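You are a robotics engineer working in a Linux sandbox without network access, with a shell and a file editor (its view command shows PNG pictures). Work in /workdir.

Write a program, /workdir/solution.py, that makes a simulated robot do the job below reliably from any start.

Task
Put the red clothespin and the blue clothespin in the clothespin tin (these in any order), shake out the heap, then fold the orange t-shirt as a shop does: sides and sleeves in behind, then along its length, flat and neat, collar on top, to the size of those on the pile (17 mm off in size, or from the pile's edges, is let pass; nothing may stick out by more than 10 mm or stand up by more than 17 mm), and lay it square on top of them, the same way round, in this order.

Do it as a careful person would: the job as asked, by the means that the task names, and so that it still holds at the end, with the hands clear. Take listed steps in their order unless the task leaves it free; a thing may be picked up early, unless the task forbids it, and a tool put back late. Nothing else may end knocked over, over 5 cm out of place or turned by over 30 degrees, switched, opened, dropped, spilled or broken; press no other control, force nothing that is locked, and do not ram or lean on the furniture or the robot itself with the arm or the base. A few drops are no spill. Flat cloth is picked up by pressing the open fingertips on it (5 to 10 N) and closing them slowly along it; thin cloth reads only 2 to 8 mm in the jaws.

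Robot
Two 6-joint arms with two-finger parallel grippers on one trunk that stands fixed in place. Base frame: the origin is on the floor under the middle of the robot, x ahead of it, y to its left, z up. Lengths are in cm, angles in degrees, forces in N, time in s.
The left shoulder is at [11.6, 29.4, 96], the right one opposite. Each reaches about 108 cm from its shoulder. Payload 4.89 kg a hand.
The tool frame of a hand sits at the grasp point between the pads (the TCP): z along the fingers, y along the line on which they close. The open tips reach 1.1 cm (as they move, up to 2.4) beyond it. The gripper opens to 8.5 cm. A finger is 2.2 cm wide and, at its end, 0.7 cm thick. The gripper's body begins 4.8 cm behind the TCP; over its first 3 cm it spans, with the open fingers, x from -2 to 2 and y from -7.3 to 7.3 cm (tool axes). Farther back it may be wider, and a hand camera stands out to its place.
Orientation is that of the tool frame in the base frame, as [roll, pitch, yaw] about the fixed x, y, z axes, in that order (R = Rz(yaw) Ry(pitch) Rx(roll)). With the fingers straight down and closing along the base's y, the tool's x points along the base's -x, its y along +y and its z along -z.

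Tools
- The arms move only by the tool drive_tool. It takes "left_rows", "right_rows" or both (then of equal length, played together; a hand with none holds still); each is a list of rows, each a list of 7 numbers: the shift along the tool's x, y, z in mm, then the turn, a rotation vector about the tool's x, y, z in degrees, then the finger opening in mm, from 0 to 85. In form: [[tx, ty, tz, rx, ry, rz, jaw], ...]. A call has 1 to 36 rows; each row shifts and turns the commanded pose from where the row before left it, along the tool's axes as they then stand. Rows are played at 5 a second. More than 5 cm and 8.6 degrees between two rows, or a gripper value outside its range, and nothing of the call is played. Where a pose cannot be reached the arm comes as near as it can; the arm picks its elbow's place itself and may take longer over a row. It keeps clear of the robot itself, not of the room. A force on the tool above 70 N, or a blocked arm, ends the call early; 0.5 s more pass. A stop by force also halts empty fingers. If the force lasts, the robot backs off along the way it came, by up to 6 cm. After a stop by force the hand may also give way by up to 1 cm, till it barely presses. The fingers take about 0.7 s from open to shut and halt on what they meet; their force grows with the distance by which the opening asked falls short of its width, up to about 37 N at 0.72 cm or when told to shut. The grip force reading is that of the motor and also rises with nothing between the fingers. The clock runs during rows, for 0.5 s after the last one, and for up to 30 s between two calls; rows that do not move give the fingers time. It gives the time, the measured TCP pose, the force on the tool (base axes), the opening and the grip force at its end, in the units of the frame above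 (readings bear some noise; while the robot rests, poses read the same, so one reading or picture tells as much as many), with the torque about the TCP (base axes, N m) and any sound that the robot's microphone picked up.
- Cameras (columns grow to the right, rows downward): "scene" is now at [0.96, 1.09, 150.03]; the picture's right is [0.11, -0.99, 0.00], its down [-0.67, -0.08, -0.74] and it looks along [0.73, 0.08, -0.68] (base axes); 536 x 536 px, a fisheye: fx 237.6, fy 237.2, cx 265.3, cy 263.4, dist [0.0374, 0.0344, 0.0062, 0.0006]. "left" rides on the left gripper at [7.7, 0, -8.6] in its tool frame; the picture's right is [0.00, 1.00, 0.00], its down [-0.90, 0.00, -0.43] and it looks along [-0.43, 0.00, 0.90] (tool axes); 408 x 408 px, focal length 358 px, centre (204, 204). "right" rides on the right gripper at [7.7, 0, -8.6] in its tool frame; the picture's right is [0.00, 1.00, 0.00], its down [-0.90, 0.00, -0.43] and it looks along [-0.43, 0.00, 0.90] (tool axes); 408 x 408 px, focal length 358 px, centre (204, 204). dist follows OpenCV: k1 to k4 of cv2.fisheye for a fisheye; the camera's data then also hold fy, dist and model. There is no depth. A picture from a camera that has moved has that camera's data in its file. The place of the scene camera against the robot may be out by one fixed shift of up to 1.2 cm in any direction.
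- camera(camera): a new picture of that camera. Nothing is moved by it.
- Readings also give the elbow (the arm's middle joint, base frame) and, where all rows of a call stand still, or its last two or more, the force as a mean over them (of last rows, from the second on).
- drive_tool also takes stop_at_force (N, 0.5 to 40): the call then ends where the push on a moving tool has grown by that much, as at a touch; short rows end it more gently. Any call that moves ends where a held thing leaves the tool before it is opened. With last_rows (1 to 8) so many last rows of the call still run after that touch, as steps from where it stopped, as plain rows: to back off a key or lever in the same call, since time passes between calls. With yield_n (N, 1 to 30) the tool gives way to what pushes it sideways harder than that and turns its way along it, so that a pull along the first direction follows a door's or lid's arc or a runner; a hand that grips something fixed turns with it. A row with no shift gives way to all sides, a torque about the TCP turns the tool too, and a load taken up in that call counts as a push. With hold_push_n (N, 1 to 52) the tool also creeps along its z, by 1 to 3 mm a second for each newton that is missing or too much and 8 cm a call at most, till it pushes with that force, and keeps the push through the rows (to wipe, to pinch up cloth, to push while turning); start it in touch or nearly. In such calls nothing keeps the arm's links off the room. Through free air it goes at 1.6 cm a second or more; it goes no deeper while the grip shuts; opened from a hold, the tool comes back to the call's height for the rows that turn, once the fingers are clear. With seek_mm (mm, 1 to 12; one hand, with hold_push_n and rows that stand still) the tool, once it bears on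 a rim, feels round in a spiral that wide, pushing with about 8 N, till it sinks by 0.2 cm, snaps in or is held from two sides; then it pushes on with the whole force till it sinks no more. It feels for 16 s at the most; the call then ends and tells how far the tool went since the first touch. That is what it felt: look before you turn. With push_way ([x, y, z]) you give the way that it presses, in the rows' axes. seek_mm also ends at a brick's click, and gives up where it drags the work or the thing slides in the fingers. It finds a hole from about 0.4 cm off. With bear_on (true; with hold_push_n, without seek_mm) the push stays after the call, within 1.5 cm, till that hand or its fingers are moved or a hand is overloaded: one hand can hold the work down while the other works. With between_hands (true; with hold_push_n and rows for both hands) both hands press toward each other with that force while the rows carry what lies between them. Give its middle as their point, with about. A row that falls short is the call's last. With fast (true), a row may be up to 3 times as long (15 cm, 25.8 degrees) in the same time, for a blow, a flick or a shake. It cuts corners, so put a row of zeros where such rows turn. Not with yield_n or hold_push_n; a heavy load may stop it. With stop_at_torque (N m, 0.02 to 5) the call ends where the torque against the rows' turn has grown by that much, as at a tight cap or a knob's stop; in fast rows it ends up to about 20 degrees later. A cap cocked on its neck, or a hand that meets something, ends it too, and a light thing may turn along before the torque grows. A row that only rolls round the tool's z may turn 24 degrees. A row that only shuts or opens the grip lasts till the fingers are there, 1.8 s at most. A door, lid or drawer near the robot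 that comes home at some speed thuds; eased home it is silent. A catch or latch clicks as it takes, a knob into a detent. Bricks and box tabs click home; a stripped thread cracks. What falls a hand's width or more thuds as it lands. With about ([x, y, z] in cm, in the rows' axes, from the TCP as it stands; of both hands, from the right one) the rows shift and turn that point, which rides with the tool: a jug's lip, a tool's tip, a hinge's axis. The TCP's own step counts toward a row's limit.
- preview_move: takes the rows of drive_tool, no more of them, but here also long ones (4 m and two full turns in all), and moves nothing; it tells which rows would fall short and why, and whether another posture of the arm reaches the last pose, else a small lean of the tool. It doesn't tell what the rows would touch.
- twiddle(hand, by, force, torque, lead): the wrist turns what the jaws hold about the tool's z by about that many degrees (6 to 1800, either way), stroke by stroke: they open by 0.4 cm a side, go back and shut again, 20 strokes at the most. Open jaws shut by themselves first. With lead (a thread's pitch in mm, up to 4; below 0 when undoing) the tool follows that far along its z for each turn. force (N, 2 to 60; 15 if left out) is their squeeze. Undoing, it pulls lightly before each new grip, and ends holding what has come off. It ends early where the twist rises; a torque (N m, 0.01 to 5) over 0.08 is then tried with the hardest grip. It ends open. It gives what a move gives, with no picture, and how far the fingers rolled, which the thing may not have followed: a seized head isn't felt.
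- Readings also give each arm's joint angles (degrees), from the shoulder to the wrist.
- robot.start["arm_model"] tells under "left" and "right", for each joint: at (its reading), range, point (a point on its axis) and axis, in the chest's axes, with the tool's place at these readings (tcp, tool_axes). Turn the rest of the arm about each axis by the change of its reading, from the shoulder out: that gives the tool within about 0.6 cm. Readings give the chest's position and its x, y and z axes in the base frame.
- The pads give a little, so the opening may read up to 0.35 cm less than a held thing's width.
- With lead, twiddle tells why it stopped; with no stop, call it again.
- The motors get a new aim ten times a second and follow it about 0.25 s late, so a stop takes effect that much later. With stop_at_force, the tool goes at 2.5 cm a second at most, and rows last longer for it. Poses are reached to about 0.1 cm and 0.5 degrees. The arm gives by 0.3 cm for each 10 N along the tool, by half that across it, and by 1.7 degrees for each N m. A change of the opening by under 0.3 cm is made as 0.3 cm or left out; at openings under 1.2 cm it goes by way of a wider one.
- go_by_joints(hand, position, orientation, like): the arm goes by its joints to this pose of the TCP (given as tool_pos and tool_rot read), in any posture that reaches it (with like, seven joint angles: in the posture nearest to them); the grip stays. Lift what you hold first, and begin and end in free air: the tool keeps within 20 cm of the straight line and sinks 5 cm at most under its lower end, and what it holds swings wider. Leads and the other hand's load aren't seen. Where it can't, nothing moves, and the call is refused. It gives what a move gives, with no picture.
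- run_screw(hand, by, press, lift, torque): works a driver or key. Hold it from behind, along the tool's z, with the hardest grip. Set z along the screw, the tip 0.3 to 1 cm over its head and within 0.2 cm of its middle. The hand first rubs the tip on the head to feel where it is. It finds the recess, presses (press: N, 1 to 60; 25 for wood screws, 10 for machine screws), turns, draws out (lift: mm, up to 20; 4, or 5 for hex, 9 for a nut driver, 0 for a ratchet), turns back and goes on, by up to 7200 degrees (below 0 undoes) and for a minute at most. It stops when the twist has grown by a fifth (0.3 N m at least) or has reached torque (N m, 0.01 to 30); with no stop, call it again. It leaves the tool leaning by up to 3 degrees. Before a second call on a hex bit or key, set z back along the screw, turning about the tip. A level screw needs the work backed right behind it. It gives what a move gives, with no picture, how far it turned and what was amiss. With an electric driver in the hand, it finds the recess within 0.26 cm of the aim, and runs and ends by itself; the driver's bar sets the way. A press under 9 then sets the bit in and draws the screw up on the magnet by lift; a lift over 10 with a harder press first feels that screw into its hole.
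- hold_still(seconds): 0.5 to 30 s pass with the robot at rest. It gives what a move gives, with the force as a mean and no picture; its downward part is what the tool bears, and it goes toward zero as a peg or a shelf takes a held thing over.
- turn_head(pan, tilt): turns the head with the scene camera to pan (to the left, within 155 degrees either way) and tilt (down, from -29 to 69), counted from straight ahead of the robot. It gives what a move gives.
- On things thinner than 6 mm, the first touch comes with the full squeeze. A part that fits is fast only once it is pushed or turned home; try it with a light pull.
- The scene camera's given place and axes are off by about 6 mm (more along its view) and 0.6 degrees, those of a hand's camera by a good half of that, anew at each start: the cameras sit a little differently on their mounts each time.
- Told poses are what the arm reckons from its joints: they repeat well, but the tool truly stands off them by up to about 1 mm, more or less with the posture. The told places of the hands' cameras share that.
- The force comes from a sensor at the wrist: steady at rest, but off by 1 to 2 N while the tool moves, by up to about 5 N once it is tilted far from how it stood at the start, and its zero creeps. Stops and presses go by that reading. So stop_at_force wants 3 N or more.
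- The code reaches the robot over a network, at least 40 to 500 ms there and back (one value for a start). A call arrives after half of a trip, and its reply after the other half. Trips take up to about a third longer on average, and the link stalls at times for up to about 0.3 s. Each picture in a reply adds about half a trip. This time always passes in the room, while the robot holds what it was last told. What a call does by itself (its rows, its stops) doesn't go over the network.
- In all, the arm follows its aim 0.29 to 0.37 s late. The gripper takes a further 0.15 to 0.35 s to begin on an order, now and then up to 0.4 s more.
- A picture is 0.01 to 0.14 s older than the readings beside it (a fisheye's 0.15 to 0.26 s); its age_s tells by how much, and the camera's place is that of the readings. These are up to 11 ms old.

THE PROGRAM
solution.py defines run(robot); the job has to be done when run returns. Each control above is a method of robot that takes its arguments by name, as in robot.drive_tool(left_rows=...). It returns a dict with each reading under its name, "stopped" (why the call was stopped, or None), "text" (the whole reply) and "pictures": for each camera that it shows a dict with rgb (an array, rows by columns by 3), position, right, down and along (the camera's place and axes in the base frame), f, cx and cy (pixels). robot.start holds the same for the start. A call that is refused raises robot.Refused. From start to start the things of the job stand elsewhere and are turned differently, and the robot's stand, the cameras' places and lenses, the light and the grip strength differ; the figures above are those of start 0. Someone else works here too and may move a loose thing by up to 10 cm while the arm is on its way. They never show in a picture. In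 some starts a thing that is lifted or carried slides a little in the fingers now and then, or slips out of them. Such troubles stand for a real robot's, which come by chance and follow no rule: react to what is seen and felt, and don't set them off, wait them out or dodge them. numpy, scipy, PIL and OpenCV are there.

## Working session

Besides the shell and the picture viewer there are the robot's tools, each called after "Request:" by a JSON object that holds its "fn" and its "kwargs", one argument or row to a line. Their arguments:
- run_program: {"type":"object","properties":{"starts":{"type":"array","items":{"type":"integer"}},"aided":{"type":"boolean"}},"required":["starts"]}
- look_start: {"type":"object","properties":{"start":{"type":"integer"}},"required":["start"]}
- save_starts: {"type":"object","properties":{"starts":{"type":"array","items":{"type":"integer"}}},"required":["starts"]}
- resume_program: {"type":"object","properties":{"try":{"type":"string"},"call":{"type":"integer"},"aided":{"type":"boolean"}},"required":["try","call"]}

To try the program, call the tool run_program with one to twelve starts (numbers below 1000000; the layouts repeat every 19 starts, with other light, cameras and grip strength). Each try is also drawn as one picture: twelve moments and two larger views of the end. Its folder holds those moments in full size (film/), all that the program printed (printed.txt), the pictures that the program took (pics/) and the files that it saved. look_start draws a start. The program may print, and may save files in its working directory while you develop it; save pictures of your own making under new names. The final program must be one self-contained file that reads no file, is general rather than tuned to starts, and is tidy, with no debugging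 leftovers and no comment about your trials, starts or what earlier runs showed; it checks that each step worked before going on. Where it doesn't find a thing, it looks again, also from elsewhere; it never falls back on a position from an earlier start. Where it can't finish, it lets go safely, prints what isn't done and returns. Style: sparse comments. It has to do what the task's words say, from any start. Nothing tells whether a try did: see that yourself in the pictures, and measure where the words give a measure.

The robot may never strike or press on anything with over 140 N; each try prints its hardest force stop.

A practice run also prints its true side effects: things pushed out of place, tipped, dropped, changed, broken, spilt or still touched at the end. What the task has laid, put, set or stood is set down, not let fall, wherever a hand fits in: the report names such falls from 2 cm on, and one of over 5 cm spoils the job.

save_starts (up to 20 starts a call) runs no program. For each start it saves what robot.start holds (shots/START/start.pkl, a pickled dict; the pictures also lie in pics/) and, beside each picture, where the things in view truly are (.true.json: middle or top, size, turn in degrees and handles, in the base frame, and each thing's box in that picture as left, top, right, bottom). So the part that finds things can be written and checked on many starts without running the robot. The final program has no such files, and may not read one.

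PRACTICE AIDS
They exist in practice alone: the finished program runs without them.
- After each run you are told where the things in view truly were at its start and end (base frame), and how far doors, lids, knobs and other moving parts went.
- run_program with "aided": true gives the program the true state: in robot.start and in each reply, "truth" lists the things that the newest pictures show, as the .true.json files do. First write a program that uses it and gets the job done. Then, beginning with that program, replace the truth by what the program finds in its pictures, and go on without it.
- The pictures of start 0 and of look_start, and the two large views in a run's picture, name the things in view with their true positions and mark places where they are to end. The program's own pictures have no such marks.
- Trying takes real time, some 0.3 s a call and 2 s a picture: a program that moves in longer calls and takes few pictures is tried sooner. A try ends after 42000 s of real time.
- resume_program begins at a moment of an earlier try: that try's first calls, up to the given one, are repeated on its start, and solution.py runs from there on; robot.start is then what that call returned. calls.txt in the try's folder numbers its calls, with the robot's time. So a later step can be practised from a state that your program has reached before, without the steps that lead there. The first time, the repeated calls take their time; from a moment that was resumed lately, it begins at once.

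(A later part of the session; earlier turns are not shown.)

Request:
{"fn": "run_program", "kwargs": {
  "starts": [0,1,2,3,4,5,6,7,8,9,10,11],
  "aided": true
}}

```text
start 0: the program crashed; ended at 105 s after 65 calls; force stops 0; side effects: none; picture: runs/004_start0/film.png
truly, at the start (base frame, cm): red clothespin middle [65.4, 40.5, 74.7], turned -92.0 degrees; clothespin tin inside top [86.6, 44.8, 74.4], turned -106.0 degrees; blue clothespin middle [74.4, 38.4, 74.7], turned -90.0 degrees; orange t-shirt middle [85.5, 0.4, 76.8], its own corners (two of the hem, then the upper outer ends) [[86.4, -6.1, 74.2], [93.2, 0.1, 74.2], [94.5, 3.9, 74.1], [79.8, -7.0, 74.1]], the middle of its top edge [83.4, 10.4, 74.2], 20% lying open
truly, at the end (base frame, cm): red clothespin middle [65.4, 40.5, 74.7], turned -92.0 degrees; clothespin tin inside top [86.6, 44.8, 74.4], turned -106.0 degrees; blue clothespin middle [87.6, 44.9, 75.1], turned -89.0 degrees; orange t-shirt middle [85.5, 0.4, 76.8], its own corners (two of the hem, then the upper outer ends) [[86.4, -6.1, 74.2], [93.2, 0.1, 74.2], [94.5, 3.9, 74.1], [79.8, -7.0, 74.1]], the middle of its top edge [83.4, 10.4, 74.2], 20% lying open; clothespin tin middle [86.6, 44.8, 76.5], turned -106.0 degrees; checked napkin middle [109.6, 37.2, 76.0], its own corners [[119.7, 38.9, 74.1], [115.1, 28.9, 74.1], [111.8, 33.9, 76.4], [103.1, 43.4, 74.1]], 25% lying open; folded blue t-shirt middle [83.2, -34.7, 77.9], turned -106.0 degrees; folded yellow t-shirt middle [83.1, -34.3, 75.8], turned -108.0 degrees; laundry board middle [83.1, -34.3, 74.4], turned -107.0 degrees
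(array([73.95781247, 38.22502046]), 90.16118489909718)}
[84.1|254]   drive12  right [87.94, -32.95, 98.91] [-170.1, 0.2, -90.0] F [-0.5, 0.1, -0.4] w 8.53 0.0
  shot 16 right ([[86.4, -6.1, 74.2], [93.2, 0.1, 74.2], [94.5, 3.9, 74.1], [79.8, -7.0, 74.1]], [83.4, 10.4, 74.2], 0.2, 81.3)
[87.6|264]   drive12  right [59.96, -39.97, 109.0] [-179.8, 0.1, 179.8] F [0.1, 0.3, 0.1] w 8.53 0.0
[90.9|271]   drive12  left [73.94, 38.23, 83.05] [-180.0, -0.1, 90.3] F [0.2, -0.9, -0.1] w 3.16 0.1
  shot 17 left ([[86.4, -6.1, 74.2], [93.2, 0.1, 74.2], [94.5, 3.9, 74.1], [79.8, -7.0, 74.1]], [83.4, 10.4, 74.2], 0.2, 81.3)
blue [74.19124654 38.39997444] 89.97297732212617 {'name': 'blue clothespin', 'centre': [74.4, 38.4, 74.7], 'size': [7.4, 1.8, 1.5], 'yaw': -90.0, 'tilt': 0, 'foot_top_z': [74.0, 75.5]}
[93.2|279]   drive5  left [74.16, 38.37, 74.3] [180.0, -0.1, 89.9] F [-0.2, -0.6, 0.7] w 3.16 0.1
[94.8|284]   jaws [0]  left [74.16, 38.36, 74.31] [180.0, -0.1, 89.9] F [-0.2, -0.3, 0.4] w 1.56 36.8
[96.0|291]   drive2  left [74.28, 38.49, 81.54] [180.0, -0.1, 89.9] F [0.0, -0.4, 0.4] w 1.56 36.9
  shot 18 left ([[86.4, -6.1, 74.2], [93.2, 0.1, 74.2], [94.5, 3.9, 74.1], [79.8, -7.0, 74.1]], [83.4, 10.4, 74.2], 0.2, 81.3)
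[98.0|303]   drive4  left [87.58, 44.84, 81.41] [180.0, -0.1, 89.9] F [0.0, -0.9, 0.0] w 1.56 36.6
  shot 19 left ([[86.4, -6.1, 74.2], [93.2, 0.1, 74.2], [94.5, 3.9, 74.1], [79.8, -7.0, 74.1]], [83.4, 10.4, 74.2], 0.2, 81.3)
tin [86.4  44.87] [86.4  45.18] {'name': 'clothespin tin inside', 'top': [86.6, 44.8, 74.4], 'size': [7.2, 7.2], 'yaw': -106.0}
[99.8|313]   drive3  left [87.68, 44.86, 77.0] [180.0, -0.1, 89.9] F [-0.1, -0.7, 0.4] w 1.56 36.8
[101.8|323]   drive6 {'stop_at_force': 4} left [87.6, 44.84, 74.8] [-180.0, 0.4, 89.9] F [-0.4, -0.8, 0.1] w 1.56 36.5
[103.2|330]   jaws [25.6]  left [87.6, 44.84, 74.81] [179.9, 0.4, 90.4] F [-0.1, -1.1, 0.0] w 2.52 0.0
[104.9|335]   drive4  left [87.7, 44.87, 84.01] [180.0, -0.1, 89.9] F [-0.1, -0.6, -0.7] w 2.52 0.0
  shot 20 left ([[86.4, -6.1, 74.2], [93.2, 0.1, 74.2], [94.5, 3.9, 74.1], [79.8, -7.0, 74.1]], [83.4, 10.4, 74.2], 0.2, 81.3)
Traceback (most recent call last):
  File "solution.py", line 391, in run
    xy,a=pins[c]
    ^^^^
TypeError: cannot unpack non-iterable NoneType object

start 1: the program crashed; ended at 41 s after 31 calls; force stops 0; side effects: none; picture: runs/004_start1/film.png
truly, at the start (base frame, cm): red clothespin middle [65.2, 38.8, 74.7], turned -89.0 degrees; blue clothespin middle [73.3, 38.9, 74.7], turned -107.0 degrees; orange t-shirt middle [85.8, 0.4, 76.8], its own corners (two of the hem, then the upper outer ends) [[88.5, -5.6, 74.2], [93.3, 2.2, 74.2], [93.5, 6.3, 74.1], [82.3, -8.2, 74.1]], the middle of its top edge [81.1, 9.5, 74.2], 20% lying open
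truly, at the end (base frame, cm): red clothespin middle [65.2, 38.8, 74.7], turned -89.0 degrees; clothespin tin inside top [89.9, 41.4, 74.4], turned -93.0 degrees; blue clothespin middle [91.4, 41.8, 75.1], turned -91.0 degrees; orange t-shirt middle [85.8, 0.4, 76.8], its own corners (two of the hem, then the upper outer ends) [[88.5, -5.6, 74.2], [93.3, 2.2, 74.2], [93.5, 6.3, 74.1], [82.3, -8.2, 74.1]], the middle of its top edge [81.1, 9.5, 74.2], 20% lying open; clothespin tin middle [89.9, 41.4, 76.5], turned -93.0 degrees; checked napkin middle [109.6, 37.2, 76.0], its own corners [[119.7, 38.9, 74.1], [115.1, 28.9, 74.1], [111.8, 33.9, 76.4], [103.1, 43.4, 74.1]], 25% lying open; folded blue t-shirt middle [78.2, -35.1, 77.9], turned -72.0 degrees; folded yellow t-shirt middle [78.0, -34.5, 75.8], turned -75.0 degrees; laundry board middle [77.8, -34.9, 74.4], turned -73.0 degrees
 41.67] {'red': None, 'blue': (array([73.45933811, 39.01688188]), 73.56180656029888)}
[20.9|60]   drive12  right [88.0, -33.0, 98.88] [-170.4, -0.1, -90.2] F [0.1, 0.4, -0.5] w 8.52 0.2
  shot 10 right ([[88.5, -5.6, 74.2], [93.3, 2.2, 74.2], [93.5, 6.3, 74.1], [82.3, -8.2, 74.1]], [81.1, 9.5, 74.2], 0.2, 81.3)
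[24.1|72]   drive12  right [59.96, -40.06, 108.94] [179.9, 0.1, -179.8] F [-0.3, 0.3, -0.7] w 8.52 0.0
[27.7|82]   drive14  left [73.44, 39.08, 82.98] [-179.8, -0.1, 73.2] F [-0.3, -0.3, -0.2] w 3.2 0.0
  shot 11 left ([[88.5, -5.6, 74.2], [93.3, 2.2, 74.2], [93.5, 6.3, 74.1], [82.3, -8.2, 74.1]], [81.1, 9.5, 74.2], 0.2, 81.3)
blue [73.42596736 38.62910623] 73.4717557419458 {'name': 'blue clothespin', 'centre': [73.3, 38.9, 74.7], 'size': [7.4, 1.8, 1.5], 'yaw': -107.0, 'tilt': 0, 'foot_top_z': [74.0, 75.5]}
[29.7|88]   drive5  left [73.5, 38.58, 74.37] [179.9, 0.2, 73.8] F [0.3, 0.1, 0.3] w 3.2 0.1
[31.3|94]   jaws [0]  left [73.5, 38.58, 74.39] [179.9, 0.2, 73.8] F [0.1, 0.1, 0.2] w 1.56 42.5
[32.4|98]   drive2  left [73.41, 38.69, 81.45] [179.9, 0.2, 73.8] F [0.6, 0.0, -0.5] w 1.56 42.8
  shot 12 left ([[88.5, -5.6, 74.2], [93.3, 2.2, 74.2], [93.5, 6.3, 74.1], [82.3, -8.2, 74.1]], [81.1, 9.5, 74.2], 0.2, 81.3)
[34.5|108]   drive5  left [91.45, 41.6, 81.6] [180.0, 0.1, 89.7] F [0.0, 0.2, -0.5] w 1.56 42.9
  shot 13 left ([[88.5, -5.6, 74.2], [93.3, 2.2, 74.2], [93.5, 6.3, 74.1], [82.3, -8.2, 74.1]], [81.1, 9.5, 74.2], 0.2, 81.3)
tin [90.2  41.67] [90.12 41.32] {'name': 'clothespin tin inside', 'top': [89.9, 41.4, 74.4], 'size': [7.2, 7.2], 'yaw': -93.0}
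[36.0|116]   drive3  left [91.47, 41.67, 77.01] [179.9, 0.1, 90.2] F [0.1, -0.4, 0.0] w 1.56 43.4
[38.0|125]   drive6 {'stop_at_force': 4} left [91.43, 41.63, 74.79] [180.0, 0.1, 90.2] F [-0.3, -0.4, 0.0] w 1.56 42.8
[39.3|128]   jaws [25.6]  left [91.43, 41.63, 74.8] [180.0, -0.4, 90.2] F [0.3, -0.1, 0.3] w 2.6 0.1
[40.9|133]   drive4  left [91.47, 41.73, 84.0] [180.0, 0.1, 89.7] F [-0.3, 0.4, -0.4] w 2.6 0.0
  shot 14 left ([[88.5, -5.6, 74.2], [93.3, 2.2, 74.2], [93.5, 6.3, 74.1], [82.3, -8.2, 74.1]], [81.1, 9.5, 74.2], 0.2, 81.3)
Traceback (most recent call last):
  File "solution.py", line 391, in run
    xy,a=pins[c]
    ^^^^
TypeError: cannot unpack non-iterable NoneType object

start 2: the program crashed; ended at 41 s after 31 calls; force stops 0; side effects: none; picture: runs/004_start2/film.png
truly, at the start (base frame, cm): red clothespin middle [64.9, 39.4, 74.7], turned -85.0 degrees; blue clothespin middle [74.3, 40.0, 74.7], turned -98.0 degrees; orange t-shirt middle [86.5, 1.0, 76.8], its own corners (two of the hem, then the upper outer ends) [[92.6, -1.3, 74.2], [90.4, 7.6, 74.2], [87.6, 10.5, 74.1], [90.2, -7.6, 74.1]], the middle of its top edge [76.7, 3.9, 74.2], 20% lying open; folded blue t-shirt middle [76.0, -34.6, 77.9], turned -87.0 degrees; folded yellow t-shirt middle [76.0, -34.2, 75.8], turned -90.0 degrees; laundry board middle [75.7, -34.4, 74.4], turned -88.0 degrees
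truly, at the end (base frame, cm): red clothespin middle [64.9, 39.4, 74.7], turned -85.0 degrees; clothespin tin inside top [91.0, 41.3, 74.4], turned -80.0 degrees; blue clothespin middle [92.7, 41.8, 75.1], turned -91.0 degrees; orange t-shirt middle [86.5, 1.0, 76.8], its own corners (two of the hem, then the upper outer ends) [[92.6, -1.3, 74.2], [90.4, 7.6, 74.2], [87.6, 10.5, 74.1], [90.2, -7.6, 74.1]], the middle of its top edge [76.7, 3.9, 74.2], 20% lying open; clothespin tin middle [91.0, 41.3, 76.5], turned -80.0 degrees; checked napkin middle [109.6, 37.2, 76.0], its own corners [[119.7, 38.9, 74.1], [115.1, 28.9, 74.1], [111.8, 33.9, 76.4], [103.1, 43.4, 74.1]], 25% lying open; folded blue t-shirt middle [76.0, -34.6, 77.9], turned -87.0 degrees; folded yellow t-shirt middle [76.0, -34.2, 75.8], turned -90.0 degrees; laundry board middle [75.7, -34.4, 74.4], turned -88.0 degrees
: None, 'blue': (array([74.75621847, 40.27997033]), 81.60483111419936)}
[20.1|63]   drive12  right [87.94, -32.97, 98.9] [-170.4, -0.1, -89.9] F [-0.7, 0.5, 0.0] w 8.53 0.1
  shot 10 right ([[92.6, -1.3, 74.2], [90.4, 7.6, 74.2], [87.6, 10.5, 74.1], [90.2, -7.6, 74.1]], [76.7, 3.9, 74.2], 0.2, 81.3)
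[23.4|72]   drive12  right [59.95, -39.98, 108.86] [179.8, 0.3, 179.9] F [0.3, -0.5, -1.1] w 8.53 0.0
[26.8|83]   drive13  left [74.8, 40.29, 83.03] [-179.8, 0.1, 81.5] F [-0.6, 0.0, 0.5] w 3.17 0.0
  shot 11 left ([[92.6, -1.3, 74.2], [90.4, 7.6, 74.2], [87.6, 10.5, 74.1], [90.2, -7.6, 74.1]], [76.7, 3.9, 74.2], 0.2, 81.3)
blue [74.44472194 39.73193596] 81.54433582236909 {'name': 'blue clothespin', 'centre': [74.3, 40.0, 74.7], 'size': [7.4, 1.8, 1.5], 'yaw': -98.0, 'tilt': 0, 'foot_top_z': [74.0, 75.5]}
[28.9|90]   drive5  left [74.46, 39.72, 74.38] [179.9, 0.0, 81.6] F [-0.5, -0.1, 0.2] w 3.17 0.0
[30.6|96]   jaws [0]  left [74.46, 39.72, 74.37] [179.9, 0.0, 81.6] F [-0.3, -0.1, 0.0] w 1.55 26.6
[31.8|100]   drive2  left [74.4, 39.73, 81.56] [179.9, 0.0, 81.6] F [-0.5, 0.0, -0.4] w 1.55 26.7
  shot 12 left ([[92.6, -1.3, 74.2], [90.4, 7.6, 74.2], [87.6, 10.5, 74.1], [90.2, -7.6, 74.1]], [76.7, 3.9, 74.2], 0.2, 81.3)
[33.8|110]   drive5  left [92.48, 41.49, 81.4] [-179.9, -0.2, 90.0] F [-0.6, 0.3, 0.3] w 1.55 26.6
  shot 13 left ([[92.6, -1.3, 74.2], [90.4, 7.6, 74.2], [87.6, 10.5, 74.1], [90.2, -7.6, 74.1]], [76.7, 3.9, 74.2], 0.2, 81.3)
tin [91.25 41.52] [90.95 41.17] {'name': 'clothespin tin inside', 'top': [90.8, 41.2, 74.4], 'size': [7.2, 7.2], 'yaw': -80.0}
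[35.5|116]   drive3  left [92.53, 41.53, 77.07] [180.0, -0.2, 90.0] F [-0.1, -0.2, 0.0] w 1.55 26.1
[37.5|124]   drive6 {'stop_at_force': 4} left [92.52, 41.6, 74.9] [179.9, 0.5, 89.9] F [-1.3, 0.2, 3.7] w 1.55 27.2
[38.9|128]   jaws [25.5]  left [92.5, 41.6, 74.78] [179.9, 0.5, 89.9] F [-0.4, 0.0, 0.1] w 2.52 0.2
[40.5|131]   drive4  left [92.53, 41.46, 83.97] [-180.0, 0.0, 90.4] F [-0.4, 0.2, -0.3] w 2.52 0.0
  shot 14 left ([[92.6, -1.3, 74.2], [90.4, 7.6, 74.2], [87.6, 10.5, 74.1], [90.2, -7.6, 74.1]], [76.7, 3.9, 74.2], 0.2, 81.3)
Traceback (most recent call last):
  File "solution.py", line 391, in run
    xy,a=pins[c]
    ^^^^
TypeError: cannot unpack non-iterable NoneType object

start 3: the program crashed; ended at 39 s after 31 calls; force stops 0; side effects: none; picture: runs/004_start3/film.png
truly, at the start (base frame, cm): red clothespin middle [65.0, 43.6, 74.7], turned -80.0 degrees; clothespin tin inside top [85.7, 40.6, 74.4], turned -93.0 degrees; blue clothespin middle [73.7, 40.5, 74.7], turned -93.0 degrees; orange t-shirt middle [85.9, 2.5, 76.8], its own corners (two of the hem, then the upper outer ends) [[87.8, 8.7, 74.2], [79.0, 5.9, 74.2], [76.3, 2.9, 74.1], [94.2, 6.8, 74.1]], the middle of its top edge [83.7, -7.5, 74.2], 20% lying open
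truly, at the end (base frame, cm): red clothespin middle [65.0, 43.6, 74.7], turned -80.0 degrees; clothespin tin inside top [85.7, 40.6, 74.4], turned -93.0 degrees; blue clothespin middle [86.8, 40.1, 75.1], turned -89.0 degrees; orange t-shirt middle [85.9, 2.5, 76.8], its own corners (two of the hem, then the upper outer ends) [[87.8, 8.7, 74.2], [79.0, 5.9, 74.2], [76.3, 2.9, 74.1], [94.2, 6.8, 74.1]], the middle of its top edge [83.7, -7.5, 74.2], 20% lying open; clothespin tin middle [85.7, 40.6, 76.5], turned -93.0 degrees; checked napkin middle [109.6, 37.2, 76.0], its own corners [[119.7, 38.9, 74.1], [115.1, 28.9, 74.1], [111.8, 33.9, 76.4], [103.1, 43.4, 74.1]], 25% lying open; folded blue t-shirt middle [86.6, -36.8, 77.9], turned -101.0 degrees; folded yellow t-shirt middle [86.4, -36.8, 75.8], turned -103.0 degrees
8 40.32] {'red': None, 'blue': (array([73.53778777, 40.11026394]), 86.8613995473804)}
[20.4|66]   drive12  right [88.0, -32.95, 98.8] [-170.3, 0.2, -89.9] F [-0.2, 0.5, -0.5] w 8.52 0.0
  shot 10 right ([[87.8, 8.7, 74.2], [79.0, 5.9, 74.2], [76.3, 2.9, 74.1], [94.2, 6.8, 74.1]], [83.7, -7.5, 74.2], 0.2, 81.3)
[23.6|76]   drive12  right [60.03, -39.98, 108.97] [-179.6, 0.2, 179.8] F [0.6, 0.1, -0.1] w 8.52 0.0
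[26.7|86]   drive12  left [73.64, 40.08, 83.07] [179.8, 0.2, 87.2] F [0.4, -0.6, 0.5] w 3.24 0.1
  shot 11 left ([[87.8, 8.7, 74.2], [79.0, 5.9, 74.2], [76.3, 2.9, 74.1], [94.2, 6.8, 74.1]], [83.7, -7.5, 74.2], 0.2, 81.3)
blue [73.43389815 40.60804472] 87.22664065038424 {'name': 'blue clothespin', 'centre': [73.7, 40.5, 74.7], 'size': [7.4, 1.8, 1.5], 'yaw': -93.0, 'tilt': 0, 'foot_top_z': [74.0, 75.5]}
[28.7|92]   drive5  left [73.44, 40.74, 74.27] [-179.9, -0.3, 87.3] F [0.0, -0.4, 0.5] w 3.24 0.0
[30.0|97]   jaws [0]  left [73.44, 40.74, 74.27] [-179.9, -0.3, 87.3] F [0.0, -0.2, 0.7] w 1.6 42.8
[31.1|102]   drive2  left [73.41, 40.56, 81.51] [-179.9, -0.3, 87.3] F [0.6, 0.1, -0.5] w 1.6 42.9
  shot 12 left ([[87.8, 8.7, 74.2], [79.0, 5.9, 74.2], [76.3, 2.9, 74.1], [94.2, 6.8, 74.1]], [83.7, -7.5, 74.2], 0.2, 81.3)
[32.6|110]   drive3  left [86.71, 40.28, 81.48] [179.8, 0.2, 89.9] F [0.4, 0.3, 0.3] w 1.6 42.6
  shot 13 left ([[87.8, 8.7, 74.2], [79.0, 5.9, 74.2], [76.3, 2.9, 74.1], [94.2, 6.8, 74.1]], [83.7, -7.5, 74.2], 0.2, 81.3)
tin [85.48 40.32] [85.48 40.78] {'name': 'clothespin tin inside', 'top': [85.7, 40.6, 74.4], 'size': [7.2, 7.2], 'yaw': -93.0}
[34.1|117]   drive3  left [86.77, 40.31, 77.04] [-180.0, -0.3, 89.9] F [0.5, -0.1, -0.2] w 1.6 42.5
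[36.0|125]   drive6 {'stop_at_force': 4} left [86.71, 40.34, 74.79] [179.9, 0.2, 89.9] F [0.0, 0.3, 0.2] w 1.6 42.7
[37.3|129]   jaws [26.0]  left [86.71, 40.34, 74.8] [179.9, 0.2, 89.9] F [0.3, 0.1, 0.5] w 2.64 0.0
[38.8|132]   drive4  left [86.77, 40.25, 84.06] [179.9, 0.2, 89.9] F [0.5, 0.2, -0.1] w 2.64 0.1
  shot 14 left ([[87.8, 8.7, 74.2], [79.0, 5.9, 74.2], [76.3, 2.9, 74.1], [94.2, 6.8, 74.1]], [83.7, -7.5, 74.2], 0.2, 81.3)
Traceback (most recent call last):
  File "solution.py", line 391, in run
    xy,a=pins[c]
    ^^^^
TypeError: cannot unpack non-iterable NoneType object

start 4: the program crashed; ended at 40 s after 31 calls; force stops 0; side effects: none; picture: runs/004_start4/film.png
truly, at the start (base frame, cm): red clothespin middle [66.8, 41.5, 74.7], turned -82.0 degrees; blue clothespin middle [73.6, 39.5, 74.7], turned -97.0 degrees; orange t-shirt middle [86.0, 2.5, 76.8], its own corners (two of the hem, then the upper outer ends) [[88.3, 8.6, 74.2], [79.4, 6.4, 74.2], [76.4, 3.7, 74.1], [94.6, 6.2, 74.1]], the middle of its top edge [83.0, -7.3, 74.2], 20% lying open
truly, at the end (base frame, cm): red clothespin middle [66.8, 41.5, 74.7], turned -82.0 degrees; clothespin tin inside top [90.6, 43.7, 74.4], turned -101.0 degrees; blue clothespin middle [91.9, 43.9, 75.1], turned -90.0 degrees; orange t-shirt middle [86.0, 2.5, 76.8], its own corners (two of the hem, then the upper outer ends) [[88.3, 8.6, 74.2], [79.4, 6.4, 74.2], [76.4, 3.7, 74.1], [94.6, 6.2, 74.1]], the middle of its top edge [83.0, -7.3, 74.2], 20% lying open; clothespin tin middle [90.6, 43.7, 76.5], turned -101.0 degrees; checked napkin middle [109.6, 37.3, 76.0], its own corners [[119.7, 38.9, 74.1], [115.1, 29.0, 74.1], [111.7, 33.9, 76.4], [103.1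, 43.5, 74.1]], 25% lying open; folded blue t-shirt middle [84.6, -39.5, 77.9], turned -89.0 degrees; folded yellow t-shirt middle [84.5, -39.2, 75.8], turned -92.0 degrees; laundry board middle [84.3, -39.2, 74.4], turned -90.0 degrees
red': None, 'blue': (array([73.5796666 , 39.38792478]), 83.42907002718314)}
[20.7|55]   drive12  right [88.04, -32.92, 98.9] [-169.9, 0.0, -89.9] F [-0.2, -0.4, 0.3] w 8.53 0.1
  shot 10 right ([[88.3, 8.6, 74.2], [79.4, 6.4, 74.2], [76.4, 3.7, 74.1], [94.6, 6.2, 74.1]], [83.0, -7.3, 74.2], 0.2, 81.3)
[23.9|66]   drive12  right [59.99, -39.99, 109.12] [-179.8, 0.2, -180.0] F [0.6, -0.8, 0.3] w 8.53 0.2
[27.2|76]   drive13  left [73.57, 39.33, 83.04] [-179.8, 0.2, 83.7] F [0.5, -0.4, 0.3] w 3.21 0.1
  shot 11 left ([[88.3, 8.6, 74.2], [79.4, 6.4, 74.2], [76.4, 3.7, 74.1], [94.6, 6.2, 74.1]], [83.0, -7.3, 74.2], 0.2, 81.3)
blue [73.21115873 39.22218538] 83.42669180961984 {'name': 'blue clothespin', 'centre': [73.6, 39.5, 74.7], 'size': [7.4, 1.8, 1.5], 'yaw': -97.0, 'tilt': 0, 'foot_top_z': [74.0, 75.5]}
[29.2|84]   drive5  left [73.2, 39.26, 74.37] [179.8, -0.1, 83.2] F [0.1, -0.3, 0.6] w 3.21 0.0
[30.7|89]   jaws [0]  left [73.19, 39.28, 74.37] [179.8, -0.1, 83.2] F [-0.2, -0.1, 1.0] w 1.53 35.8
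[31.9|93]   drive2  left [73.19, 39.18, 81.46] [179.9, -0.1, 83.2] F [0.1, 0.1, 0.1] w 1.53 35.5
  shot 12 left ([[88.3, 8.6, 74.2], [79.4, 6.4, 74.2], [76.4, 3.7, 74.1], [94.6, 6.2, 74.1]], [83.0, -7.3, 74.2], 0.2, 81.3)
[33.7|101]   drive5  left [91.86, 43.56, 81.56] [-179.7, -0.2, 90.1] F [0.3, -0.6, 0.7] w 1.53 35.9
  shot 13 left ([[88.3, 8.6, 74.2], [79.4, 6.4, 74.2], [76.4, 3.7, 74.1], [94.6, 6.2, 74.1]], [83.0, -7.3, 74.2], 0.2, 81.3)
tin [90.6  43.53] [90.28 43.45] {'name': 'clothespin tin inside', 'top': [90.6, 43.7, 74.4], 'size': [7.2, 7.2], 'yaw': -101.0}
[35.2|107]   drive3  left [91.89, 43.56, 76.99] [179.7, 0.3, 90.1] F [0.2, 0.0, 1.1] w 1.53 35.9
[37.1|113]   drive6 {'stop_at_force': 4} left [91.86, 43.57, 74.77] [179.9, -0.2, 90.0] F [-0.1, 0.1, 0.8] w 1.53 36.2
[38.4|116]   jaws [25.3]  left [91.86, 43.57, 74.77] [179.9, -0.2, 90.0] F [-0.2, -0.2, 1.0] w 2.56 0.0
[40.0|119]   drive4  left [91.87, 43.5, 84.0] [-179.8, -0.1, 90.1] F [0.1, -0.5, -0.1] w 2.56 0.0
  shot 14 left ([[88.3, 8.6, 74.2], [79.4, 6.4, 74.2], [76.4, 3.7, 74.1], [94.6, 6.2, 74.1]], [83.0, -7.3, 74.2], 0.2, 81.3)
Traceback (most recent call last):
  File "solution.py", line 391, in run
    xy,a=pins[c]
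    ^^^^
TypeError: cannot unpack non-iterable NoneType object

start 5: the program crashed; ended at 43 s after 31 calls; force stops 0; side effects: none; picture: runs/004_start5/film.png
truly, at the start (base frame, cm): red clothespin middle [67.6, 41.4, 74.7], turned -91.0 degrees; blue clothespin middle [71.8, 37.8, 74.7], turned -87.0 degrees; orange t-shirt middle [85.4, 2.5, 76.8], its own corners (two of the hem, then the upper outer ends) [[83.9, 8.9, 74.2], [77.7, 2.2, 74.2], [76.8, -1.7, 74.1], [90.5, 10.3, 74.1]], the middle of its top edge [88.3, -7.2, 74.2], 20% lying open
truly, at the end (base frame, cm): red clothespin middle [67.6, 41.4, 74.7], turned -91.0 degrees; clothespin tin inside top [89.1, 46.4, 74.4], turned -83.0 degrees; blue clothespin middle [90.5, 46.9, 75.1], turned -91.0 degrees; orange t-shirt middle [85.4, 2.5, 76.8], its own corners (two of the hem, then the upper outer ends) [[83.9, 8.9, 74.2], [77.7, 2.2, 74.2], [76.8, -1.7, 74.1], [90.5, 10.3, 74.1]], the middle of its top edge [88.3, -7.2, 74.2], 20% lying open; clothespin tin middle [89.1, 46.4, 76.5], turned -83.0 degrees; checked napkin middle [109.6, 37.2, 76.0], its own corners [[119.7, 38.9, 74.1], [115.1, 28.9, 74.1], [111.8, 33.9, 76.4], [103.1, 43.4, 74.1]], 25% lying open; folded blue t-shirt middle [87.1, -39.1, 77.9], turned -92.0 degrees; folded yellow t-shirt middle [86.9, -39.0, 75.8], turned -94.0 degrees
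 None, 'blue': (array([71.64956366, 38.15828746]), 92.71756983174281)}
[22.3|65]   drive12  right [88.02, -32.91, 99.02] [-170.0, 0.0, -90.1] F [-0.3, 0.0, 0.3] w 8.53 0.1
  shot 10 right ([[83.9, 8.9, 74.2], [77.7, 2.2, 74.2], [76.8, -1.7, 74.1], [90.5, 10.3, 74.1]], [88.3, -7.2, 74.2], 0.2, 81.3)
[25.7|75]   drive12  right [59.95, -40.15, 108.99] [179.9, 0.2, -179.7] F [0.3, 0.4, 0.0] w 8.53 0.0
[28.7|86]   drive11  left [71.74, 38.18, 83.04] [180.0, 0.1, 92.7] F [0.7, -0.3, 0.9] w 3.23 0.1
  shot 11 left ([[83.9, 8.9, 74.2], [77.7, 2.2, 74.2], [76.8, -1.7, 74.1], [90.5, 10.3, 74.1]], [88.3, -7.2, 74.2], 0.2, 81.3)
blue [71.92634517 37.75575375] 92.60750504756379 {'name': 'blue clothespin', 'centre': [71.8, 37.8, 74.7], 'size': [7.4, 1.8, 1.5], 'yaw': -87.0, 'tilt': 0, 'foot_top_z': [74.0, 75.5]}
[30.8|93]   drive5  left [71.91, 37.72, 74.32] [-179.9, 0.0, 92.9] F [0.4, 0.0, 0.6] w 3.23 0.1
[32.4|99]   jaws [0]  left [71.91, 37.71, 74.34] [-179.9, 0.1, 92.9] F [0.4, 0.0, 0.8] w 1.56 37.5
[33.6|103]   drive2  left [71.9, 37.78, 81.44] [-179.9, 0.0, 92.9] F [0.0, 0.0, -0.3] w 1.56 37.8
  shot 12 left ([[83.9, 8.9, 74.2], [77.7, 2.2, 74.2], [76.8, -1.7, 74.1], [90.5, 10.3, 74.1]], [88.3, -7.2, 74.2], 0.2, 81.3)
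[35.6|110]   drive5  left [90.57, 46.75, 81.55] [179.9, -0.3, 89.7] F [-0.4, 0.0, -0.4] w 1.56 37.7
  shot 13 left ([[83.9, 8.9, 74.2], [77.7, 2.2, 74.2], [76.8, -1.7, 74.1], [90.5, 10.3, 74.1]], [88.3, -7.2, 74.2], 0.2, 81.3)
tin [89.28 46.85] [89.08 46.65] {'name': 'clothespin tin inside', 'top': [89.1, 46.4, 74.4], 'size': [7.2, 7.2], 'yaw': -83.0}
[37.3|115]   drive3  left [90.61, 46.86, 77.03] [179.9, 0.2, 90.2] F [-0.4, -0.2, 0.5] w 1.56 38.3
[39.2|122]   drive6 {'stop_at_force': 4} left [90.53, 46.86, 74.82] [180.0, 0.2, 89.7] F [0.2, -0.2, 0.5] w 1.56 38.4
[40.6|127]   jaws [25.6]  left [90.52, 46.85, 74.83] [180.0, 0.2, 89.7] F [0.1, -0.2, 0.8] w 2.52 0.0
[42.2|130]   drive4  left [90.51, 46.83, 83.98] [179.8, -0.4, 90.2] F [0.6, -0.1, -0.2] w 2.52 0.0
  shot 14 left ([[83.9, 8.9, 74.2], [77.7, 2.2, 74.2], [76.8, -1.7, 74.1], [90.5, 10.3, 74.1]], [88.3, -7.2, 74.2], 0.2, 81.3)
Traceback (most recent call last):
  File "solution.py", line 391, in run
    xy,a=pins[c]
    ^^^^
TypeError: cannot unpack non-iterable NoneType object

start 6: the program crashed; ended at 43 s after 31 calls; force stops 0; side effects: none; picture: runs/004_start6/film.png
truly, at the start (base frame, cm): red clothespin middle [67.1, 37.8, 74.7], turned -72.0 degrees; clothespin tin inside top [87.0, 43.4, 74.4], turned -87.0 degrees; blue clothespin middle [72.0, 39.0, 74.7], turned -91.0 degrees; orange t-shirt middle [85.4, 0.4, 76.8], its own corners (two of the hem, then the upper outer ends) [[85.9, -6.2, 74.2], [93.1, -0.5, 74.2], [94.6, 3.3, 74.1], [79.2, -6.5, 74.1]], the middle of its top edge [84.1, 10.5, 74.2], 20% lying open; clothespin tin middle [87.0, 43.4, 76.5], turned -87.0 degrees; folded blue t-shirt middle [87.2, -29.9, 77.9], turned -83.0 degrees
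truly, at the end (base frame, cm): red clothespin middle [67.1, 37.8, 74.7], turned -72.0 degrees; clothespin tin inside top [87.0, 43.4, 74.4], turned -87.0 degrees; blue clothespin middle [88.4, 43.0, 75.1], turned -89.0 degrees; orange t-shirt middle [85.4, 0.4, 76.8], its own corners (two of the hem, then the upper outer ends) [[85.9, -6.2, 74.2], [93.1, -0.5, 74.2], [94.6, 3.3, 74.1], [79.2, -6.5, 74.1]], the middle of its top edge [84.1, 10.5, 74.2], 20% lying open; clothespin tin middle [87.0, 43.4, 76.5], turned -87.0 degrees; checked napkin middle [109.6, 37.2, 76.0], its own corners [[119.7, 38.9, 74.1], [115.1, 28.9, 74.1], [111.8, 33.9, 76.4], [103.1, 43.4, 74.1]], 25% lying open; folded blue t-shirt middle [87.2, -29.9, 77.9], turned -83.0 degrees
blue': (array([72.12161401, 38.37569564]), 88.59623486837802)}
[22.8|64]   drive12  right [88.0, -32.93, 98.96] [-170.2, 0.0, -90.0] F [0.1, -0.6, 0.8] w 8.5 0.0
  shot 10 right ([[85.9, -6.2, 74.2], [93.1, -0.5, 74.2], [94.6, 3.3, 74.1], [79.2, -6.5, 74.1]], [84.1, 10.5, 74.2], 0.2, 81.3)
[26.4|77]   drive12  right [59.99, -40.08, 108.95] [-179.8, 0.3, 179.9] F [0.0, -0.1, 0.3] w 8.5 0.1
[29.6|85]   drive12  left [72.05, 38.34, 83.06] [-179.9, -0.1, 88.6] F [0.5, -0.7, 0.3] w 3.2 0.1
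  shot 11 left ([[85.9, -6.2, 74.2], [93.1, -0.5, 74.2], [94.6, 3.3, 74.1], [79.2, -6.5, 74.1]], [84.1, 10.5, 74.2], 0.2, 81.3)
blue [71.63527935 38.7520051 ] 88.2218248200379 {'name': 'blue clothespin', 'centre': [72.0, 39.0, 74.7], 'size': [7.4, 1.8, 1.5], 'yaw': -91.0, 'tilt': 0, 'foot_top_z': [74.0, 75.5]}
[31.8|92]   drive5  left [71.69, 38.82, 74.35] [-180.0, -0.1, 88.3] F [0.0, -0.3, 0.4] w 3.2 0.1
[33.2|98]   jaws [0]  left [71.69, 38.83, 74.34] [179.9, -0.1, 88.3] F [-0.1, 0.0, 0.2] w 1.56 34.8
[34.5|104]   drive2  left [71.65, 38.73, 81.47] [-180.0, -0.1, 88.3] F [0.2, -0.1, -0.5] w 1.56 35.1
  shot 12 left ([[85.9, -6.2, 74.2], [93.1, -0.5, 74.2], [94.6, 3.3, 74.1], [79.2, -6.5, 74.1]], [84.1, 10.5, 74.2], 0.2, 81.3)
[36.4|115]   drive4  left [88.45, 42.9, 81.54] [179.8, -0.1, 89.9] F [0.5, -0.1, -0.1] w 1.56 34.7
  shot 13 left ([[85.9, -6.2, 74.2], [93.1, -0.5, 74.2], [94.6, 3.3, 74.1], [79.2, -6.5, 74.1]], [84.1, 10.5, 74.2], 0.2, 81.3)
tin [87.2  42.88] [86.55 43.42] {'name': 'clothespin tin inside', 'top': [87.0, 43.4, 74.4], 'size': [7.2, 7.2], 'yaw': -87.0}
[38.2|124]   drive3  left [88.48, 42.84, 77.0] [179.8, -0.1, 89.9] F [-0.3, -0.7, 0.4] w 1.56 35.0
[40.2|133]   drive6 {'stop_at_force': 4} left [88.4, 42.93, 74.76] [-179.5, 0.0, 90.4] F [0.5, -0.6, 0.4] w 1.56 34.8
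[41.4|137]   jaws [25.6]  left [88.4, 42.91, 74.76] [-179.6, 0.5, 90.4] F [0.1, -0.6, 0.5] w 2.54 0.0
[43.0|140]   drive4  left [88.44, 42.81, 83.93] [-179.9, -0.1, 89.9] F [0.3, -0.5, -0.7] w 2.54 0.1
  shot 14 left ([[85.9, -6.2, 74.2], [93.1, -0.5, 74.2], [94.6, 3.3, 74.1], [79.2, -6.5, 74.1]], [84.1, 10.5, 74.2], 0.2, 81.3)
Traceback (most recent call last):
  File "solution.py", line 391, in run
    xy,a=pins[c]
    ^^^^
TypeError: cannot unpack non-iterable NoneType object

start 7: the program crashed; ended at 40 s after 31 calls; force stops 0; side effects: none; picture: runs/004_start7/film.png
truly, at the start (base frame, cm): red clothespin middle [66.1, 38.4, 74.7], turned -79.0 degrees; clothespin tin inside top [84.1, 44.1, 74.4], turned -65.0 degrees; blue clothespin middle [73.8, 40.4, 74.7], turned -89.0 degrees; orange t-shirt middle [85.5, 0.4, 76.8], its own corners (two of the hem, then the upper outer ends) [[86.0, -6.1, 74.2], [93.1, -0.4, 74.2], [94.6, 3.4, 74.1], [79.4, -6.6, 74.1]], the middle of its top edge [83.9, 10.5, 74.2], 20% lying open; clothespin tin middle [84.1, 44.1, 76.5], turned -65.0 degrees
truly, at the end (base frame, cm): red clothespin middle [66.1, 38.4, 74.7], turned -79.0 degrees; clothespin tin inside top [84.2, 44.1, 74.4], turned -65.0 degrees; blue clothespin middle [85.9, 44.4, 75.1], turned -89.0 degrees; orange t-shirt middle [85.5, 0.4, 76.8], its own corners (two of the hem, then the upper outer ends) [[86.0, -6.1, 74.2], [93.1, -0.4, 74.2], [94.6, 3.4, 74.1], [79.4, -6.6, 74.1]], the middle of its top edge [83.9, 10.5, 74.2], 20% lying open; clothespin tin middle [84.2, 44.1, 76.5], turned -65.0 degrees; checked napkin middle [109.6, 37.2, 76.0], its own corners [[119.7, 38.9, 74.1], [115.1, 28.9, 74.1],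 [111.8, 33.9, 76.4], [103.1, 43.4, 74.1]], 25% lying open; brown carton left bottom flap middle [84.5, 14.5, 57.9], turned to 0.0 degrees (shut 90.0, open 0.0)
truly, parts that move: brown carton left bottom flap turns from 90 (shut) to 0 (open) degrees: 0 at the start, 0 to 0 on the way, 0 at the end
lue': (array([74.06380847, 40.10236835]), 91.19288556947446)}
[20.4|55]   drive12  right [87.99, -32.94, 98.97] [-170.2, -0.1, -89.9] F [-0.3, 0.5, 0.0] w 8.52 0.1
  shot 10 right ([[86.0, -6.1, 74.2], [93.1, -0.4, 74.2], [94.6, 3.4, 74.1], [79.4, -6.6, 74.1]], [83.9, 10.5, 74.2], 0.2, 81.3)
[23.7|65]   drive12  right [60.0, -40.07, 109.03] [-180.0, -0.1, 179.8] F [0.5, 1.0, -1.3] w 8.52 0.2
[26.8|72]   drive12  left [74.01, 40.19, 83.02] [-179.6, 0.0, 90.8] F [0.2, 0.4, 0.1] w 3.16 0.0
  shot 11 left ([[86.0, -6.1, 74.2], [93.1, -0.4, 74.2], [94.6, 3.4, 74.1], [79.4, -6.6, 74.1]], [83.9, 10.5, 74.2], 0.2, 81.3)
blue [73.44590581 39.85176467] 91.05729677674604 {'name': 'blue clothespin', 'centre': [73.8, 40.4, 74.7], 'size': [7.4, 1.8, 1.5], 'yaw': -89.0, 'tilt': 0, 'foot_top_z': [74.0, 75.5]}
[28.8|80]   drive5  left [73.56, 39.89, 74.37] [179.9, -0.1, 91.4] F [0.3, 0.5, -0.4] w 3.16 0.1
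[30.4|87]   jaws [0]  left [73.56, 39.9, 74.36] [179.9, -0.1, 91.4] F [0.1, 0.6, -0.4] w 1.52 42.8
[31.5|95]   drive2  left [73.38, 39.83, 81.47] [179.9, -0.1, 91.4] F [0.6, -0.3, -0.7] w 1.52 42.5
  shot 12 left ([[86.0, -6.1, 74.2], [93.1, -0.4, 74.2], [94.6, 3.4, 74.1], [79.4, -6.6, 74.1]], [83.9, 10.5, 74.2], 0.2, 81.3)
[33.0|101]   drive3  left [85.79, 43.91, 81.55] [179.8, -0.2, 89.9] F [0.1, -0.4, 0.1] w 1.52 42.7
  shot 13 left ([[86.0, -6.1, 74.2], [93.1, -0.4, 74.2], [94.6, 3.4, 74.1], [79.4, -6.6, 74.1]], [83.9, 10.5, 74.2], 0.2, 81.3)
tin [84.55 43.92] [83.75 43.83] {'name': 'clothespin tin inside', 'top': [84.1, 44.1, 74.4], 'size': [7.2, 7.2], 'yaw': -65.0}
[34.5|110]   drive3  left [85.78, 43.9, 76.98] [-180.0, 0.3, 89.9] F [-0.1, 0.1, -0.3] w 1.52 42.4
[36.4|117]   drive6 {'stop_at_force': 4} left [85.79, 43.9, 74.82] [-179.9, -0.2, 89.9] F [0.4, 0.5, 0.1] w 1.52 43.0
[37.9|120]   jaws [25.2]  left [85.79, 43.9, 74.82] [-179.9, -0.2, 89.9] F [0.1, 0.4, 0.3] w 2.48 0.1
[39.4|125]   drive4  left [85.79, 43.92, 83.94] [-179.9, -0.2, 89.9] F [0.8, -0.1, -0.6] w 2.48 0.1
  shot 14 left ([[86.0, -6.1, 74.2], [93.1, -0.4, 74.2], [94.6, 3.4, 74.1], [79.4, -6.6, 74.1]], [83.9, 10.5, 74.2], 0.2, 81.3)
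Traceback (most recent call last):
  File "solution.py", line 391, in run
    xy,a=pins[c]
    ^^^^
TypeError: cannot unpack non-iterable NoneType object

start 8: the program crashed; ended at 39 s after 31 calls; force stops 0; side effects: none; picture: runs/004_start8/film.png
truly, at the start (base frame, cm): red clothespin middle [66.3, 40.5, 74.7], turned -99.0 degrees; clothespin tin inside top [90.9, 43.0, 74.4], turned -94.0 degrees; blue clothespin middle [72.8, 39.0, 74.7], turned -84.0 degrees; orange t-shirt middle [85.7, 2.5, 76.8], its own corners (two of the hem, then the upper outer ends) [[85.9, 9.1, 74.2], [78.1, 4.2, 74.2], [76.2, 0.6, 74.1], [92.6, 8.8, 74.1]], the middle of its top edge [86.0, -7.6, 74.2], 21% lying open; clothespin tin middle [90.9, 43.0, 76.5], turned -94.0 degrees
truly, at the end (base frame, cm): red clothespin middle [66.3, 40.5, 74.7], turned -99.0 degrees; clothespin tin inside top [91.1, 43.0, 74.4], turned -94.0 degrees; blue clothespin middle [93.0, 43.4, 75.1], turned -90.0 degrees; orange t-shirt middle [85.7, 2.5, 76.8], its own corners (two of the hem, then the upper outer ends) [[85.9, 9.1, 74.2], [78.1, 4.2, 74.2], [76.2, 0.6, 74.1], [92.6, 8.8, 74.1]], the middle of its top edge [86.0, -7.6, 74.2], 21% lying open; clothespin tin middle [91.1, 43.0, 76.5], turned -94.0 degrees; checked napkin middle [109.6, 37.2, 76.0], its own corners [[119.7, 38.9, 74.1], [115.1, 28.9, 74.1], [111.8, 33.9, 76.4], [103.1, 43.4, 74.1]], 25% lying open; folded blue t-shirt middle [83.1, -37.5, 77.9], turned -107.0 degrees; folded yellow t-shirt middle [83.0, -37.1, 75.8], turned -110.0 degrees; laundry board middle [83.0, -37.1, 74.4], turned -108.0 degrees
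red': None, 'blue': (array([73.39850845, 38.64191675]), 96.8934127849037)}
[20.2|62]   drive12  right [88.01, -32.91, 98.95] [-170.0, -0.1, -90.0] F [0.2, -0.5, -0.1] w 8.51 0.0
  shot 10 right ([[85.9, 9.1, 74.2], [78.1, 4.2, 74.2], [76.2, 0.6, 74.1], [92.6, 8.8, 74.1]], [86.0, -7.6, 74.2], 0.21, 81.3)
[23.4|72]   drive12  right [59.99, -40.08, 109.1] [179.9, 0.1, -179.9] F [0.1, 0.3, -0.3] w 8.51 0.0
[26.4|80]   drive11  left [73.39, 38.62, 83.08] [-179.8, -0.1, 97.0] F [-0.2, 0.2, 0.6] w 3.25 0.0
  shot 11 left ([[85.9, 9.1, 74.2], [78.1, 4.2, 74.2], [76.2, 0.6, 74.1], [92.6, 8.8, 74.1]], [86.0, -7.6, 74.2], 0.21, 81.3)
blue [72.84110849 38.3272572 ] 97.44478279751091 {'name': 'blue clothespin', 'centre': [72.8, 39.0, 74.7], 'size': [7.4, 1.8, 1.5], 'yaw': -84.0, 'tilt': 0, 'foot_top_z': [74.0, 75.5]}
[28.3|88]   drive5  left [72.85, 38.3, 74.36] [180.0, 0.2, 97.4] F [0.0, 0.4, 0.3] w 3.25 0.0
[30.2|94]   jaws [0]  left [72.85, 38.3, 74.34] [180.0, 0.2, 97.4] F [-0.1, 0.5, 0.5] w 1.52 29.6
[31.3|99]   drive2  left [72.82, 38.3, 81.49] [-179.9, 0.2, 97.4] F [0.2, 0.4, -0.1] w 1.52 29.8
  shot 12 left ([[85.9, 9.1, 74.2], [78.1, 4.2, 74.2], [76.2, 0.6, 74.1], [92.6, 8.8, 74.1]], [86.0, -7.6, 74.2], 0.21, 81.3)
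[33.1|109]   drive5  left [92.75, 42.74, 81.56] [179.7, -0.2, 89.9] F [-0.1, 0.5, -0.3] w 1.52 29.4
  shot 13 left ([[85.9, 9.1, 74.2], [78.1, 4.2, 74.2], [76.2, 0.6, 74.1], [92.6, 8.8, 74.1]], [86.0, -7.6, 74.2], 0.21, 81.3)
tin [91.53 42.73] [90.8  42.38] {'name': 'clothespin tin inside', 'top': [90.9, 43.0, 74.4], 'size': [7.2, 7.2], 'yaw': -94.0}
[34.5|117]   drive3  left [92.83, 42.75, 77.06] [-179.9, -0.1, 89.9] F [0.0, 0.5, 0.4] w 1.52 30.0
[36.4|125]   drive6 {'stop_at_force': 4} left [92.74, 42.73, 74.77] [-179.9, -0.1, 89.9] F [0.0, 0.5, 0.9] w 1.52 29.5
[37.8|136]   jaws [25.2]  left [92.76, 42.74, 74.82] [179.8, 0.3, 90.3] F [-0.1, 0.5, 1.9] w 2.49 0.0
[39.3|144]   drive4  left [92.81, 42.69, 83.86] [-179.7, -0.1, 89.8] F [-0.3, 0.6, 0.2] w 2.49 0.1
  shot 14 left ([[85.9, 9.1, 74.2], [78.1, 4.2, 74.2], [76.2, 0.6, 74.1], [92.6, 8.8, 74.1]], [86.0, -7.6, 74.2], 0.21, 81.3)
Traceback (most recent call last):
  File "solution.py", line 391, in run
    xy,a=pins[c]
    ^^^^
TypeError: cannot unpack non-iterable NoneType object

start 9: the program crashed; ended at 38 s after 31 calls; force stops 0; side effects: none; picture: runs/004_start9/film.png
truly, at the start (base frame, cm): red clothespin middle [66.1, 42.3, 74.7], turned -66.0 degrees; blue clothespin middle [74.2, 38.4, 74.7], turned -92.0 degrees; orange t-shirt middle [84.6, 2.1, 76.8], its own corners (two of the hem, then the upper outer ends) [[78.7, 5.0, 74.2], [80.0, -4.1, 74.2], [82.4, -7.3, 74.1], [81.8, 10.9, 74.1]], the middle of its top edge [94.0, -1.9, 74.2], 20% lying open
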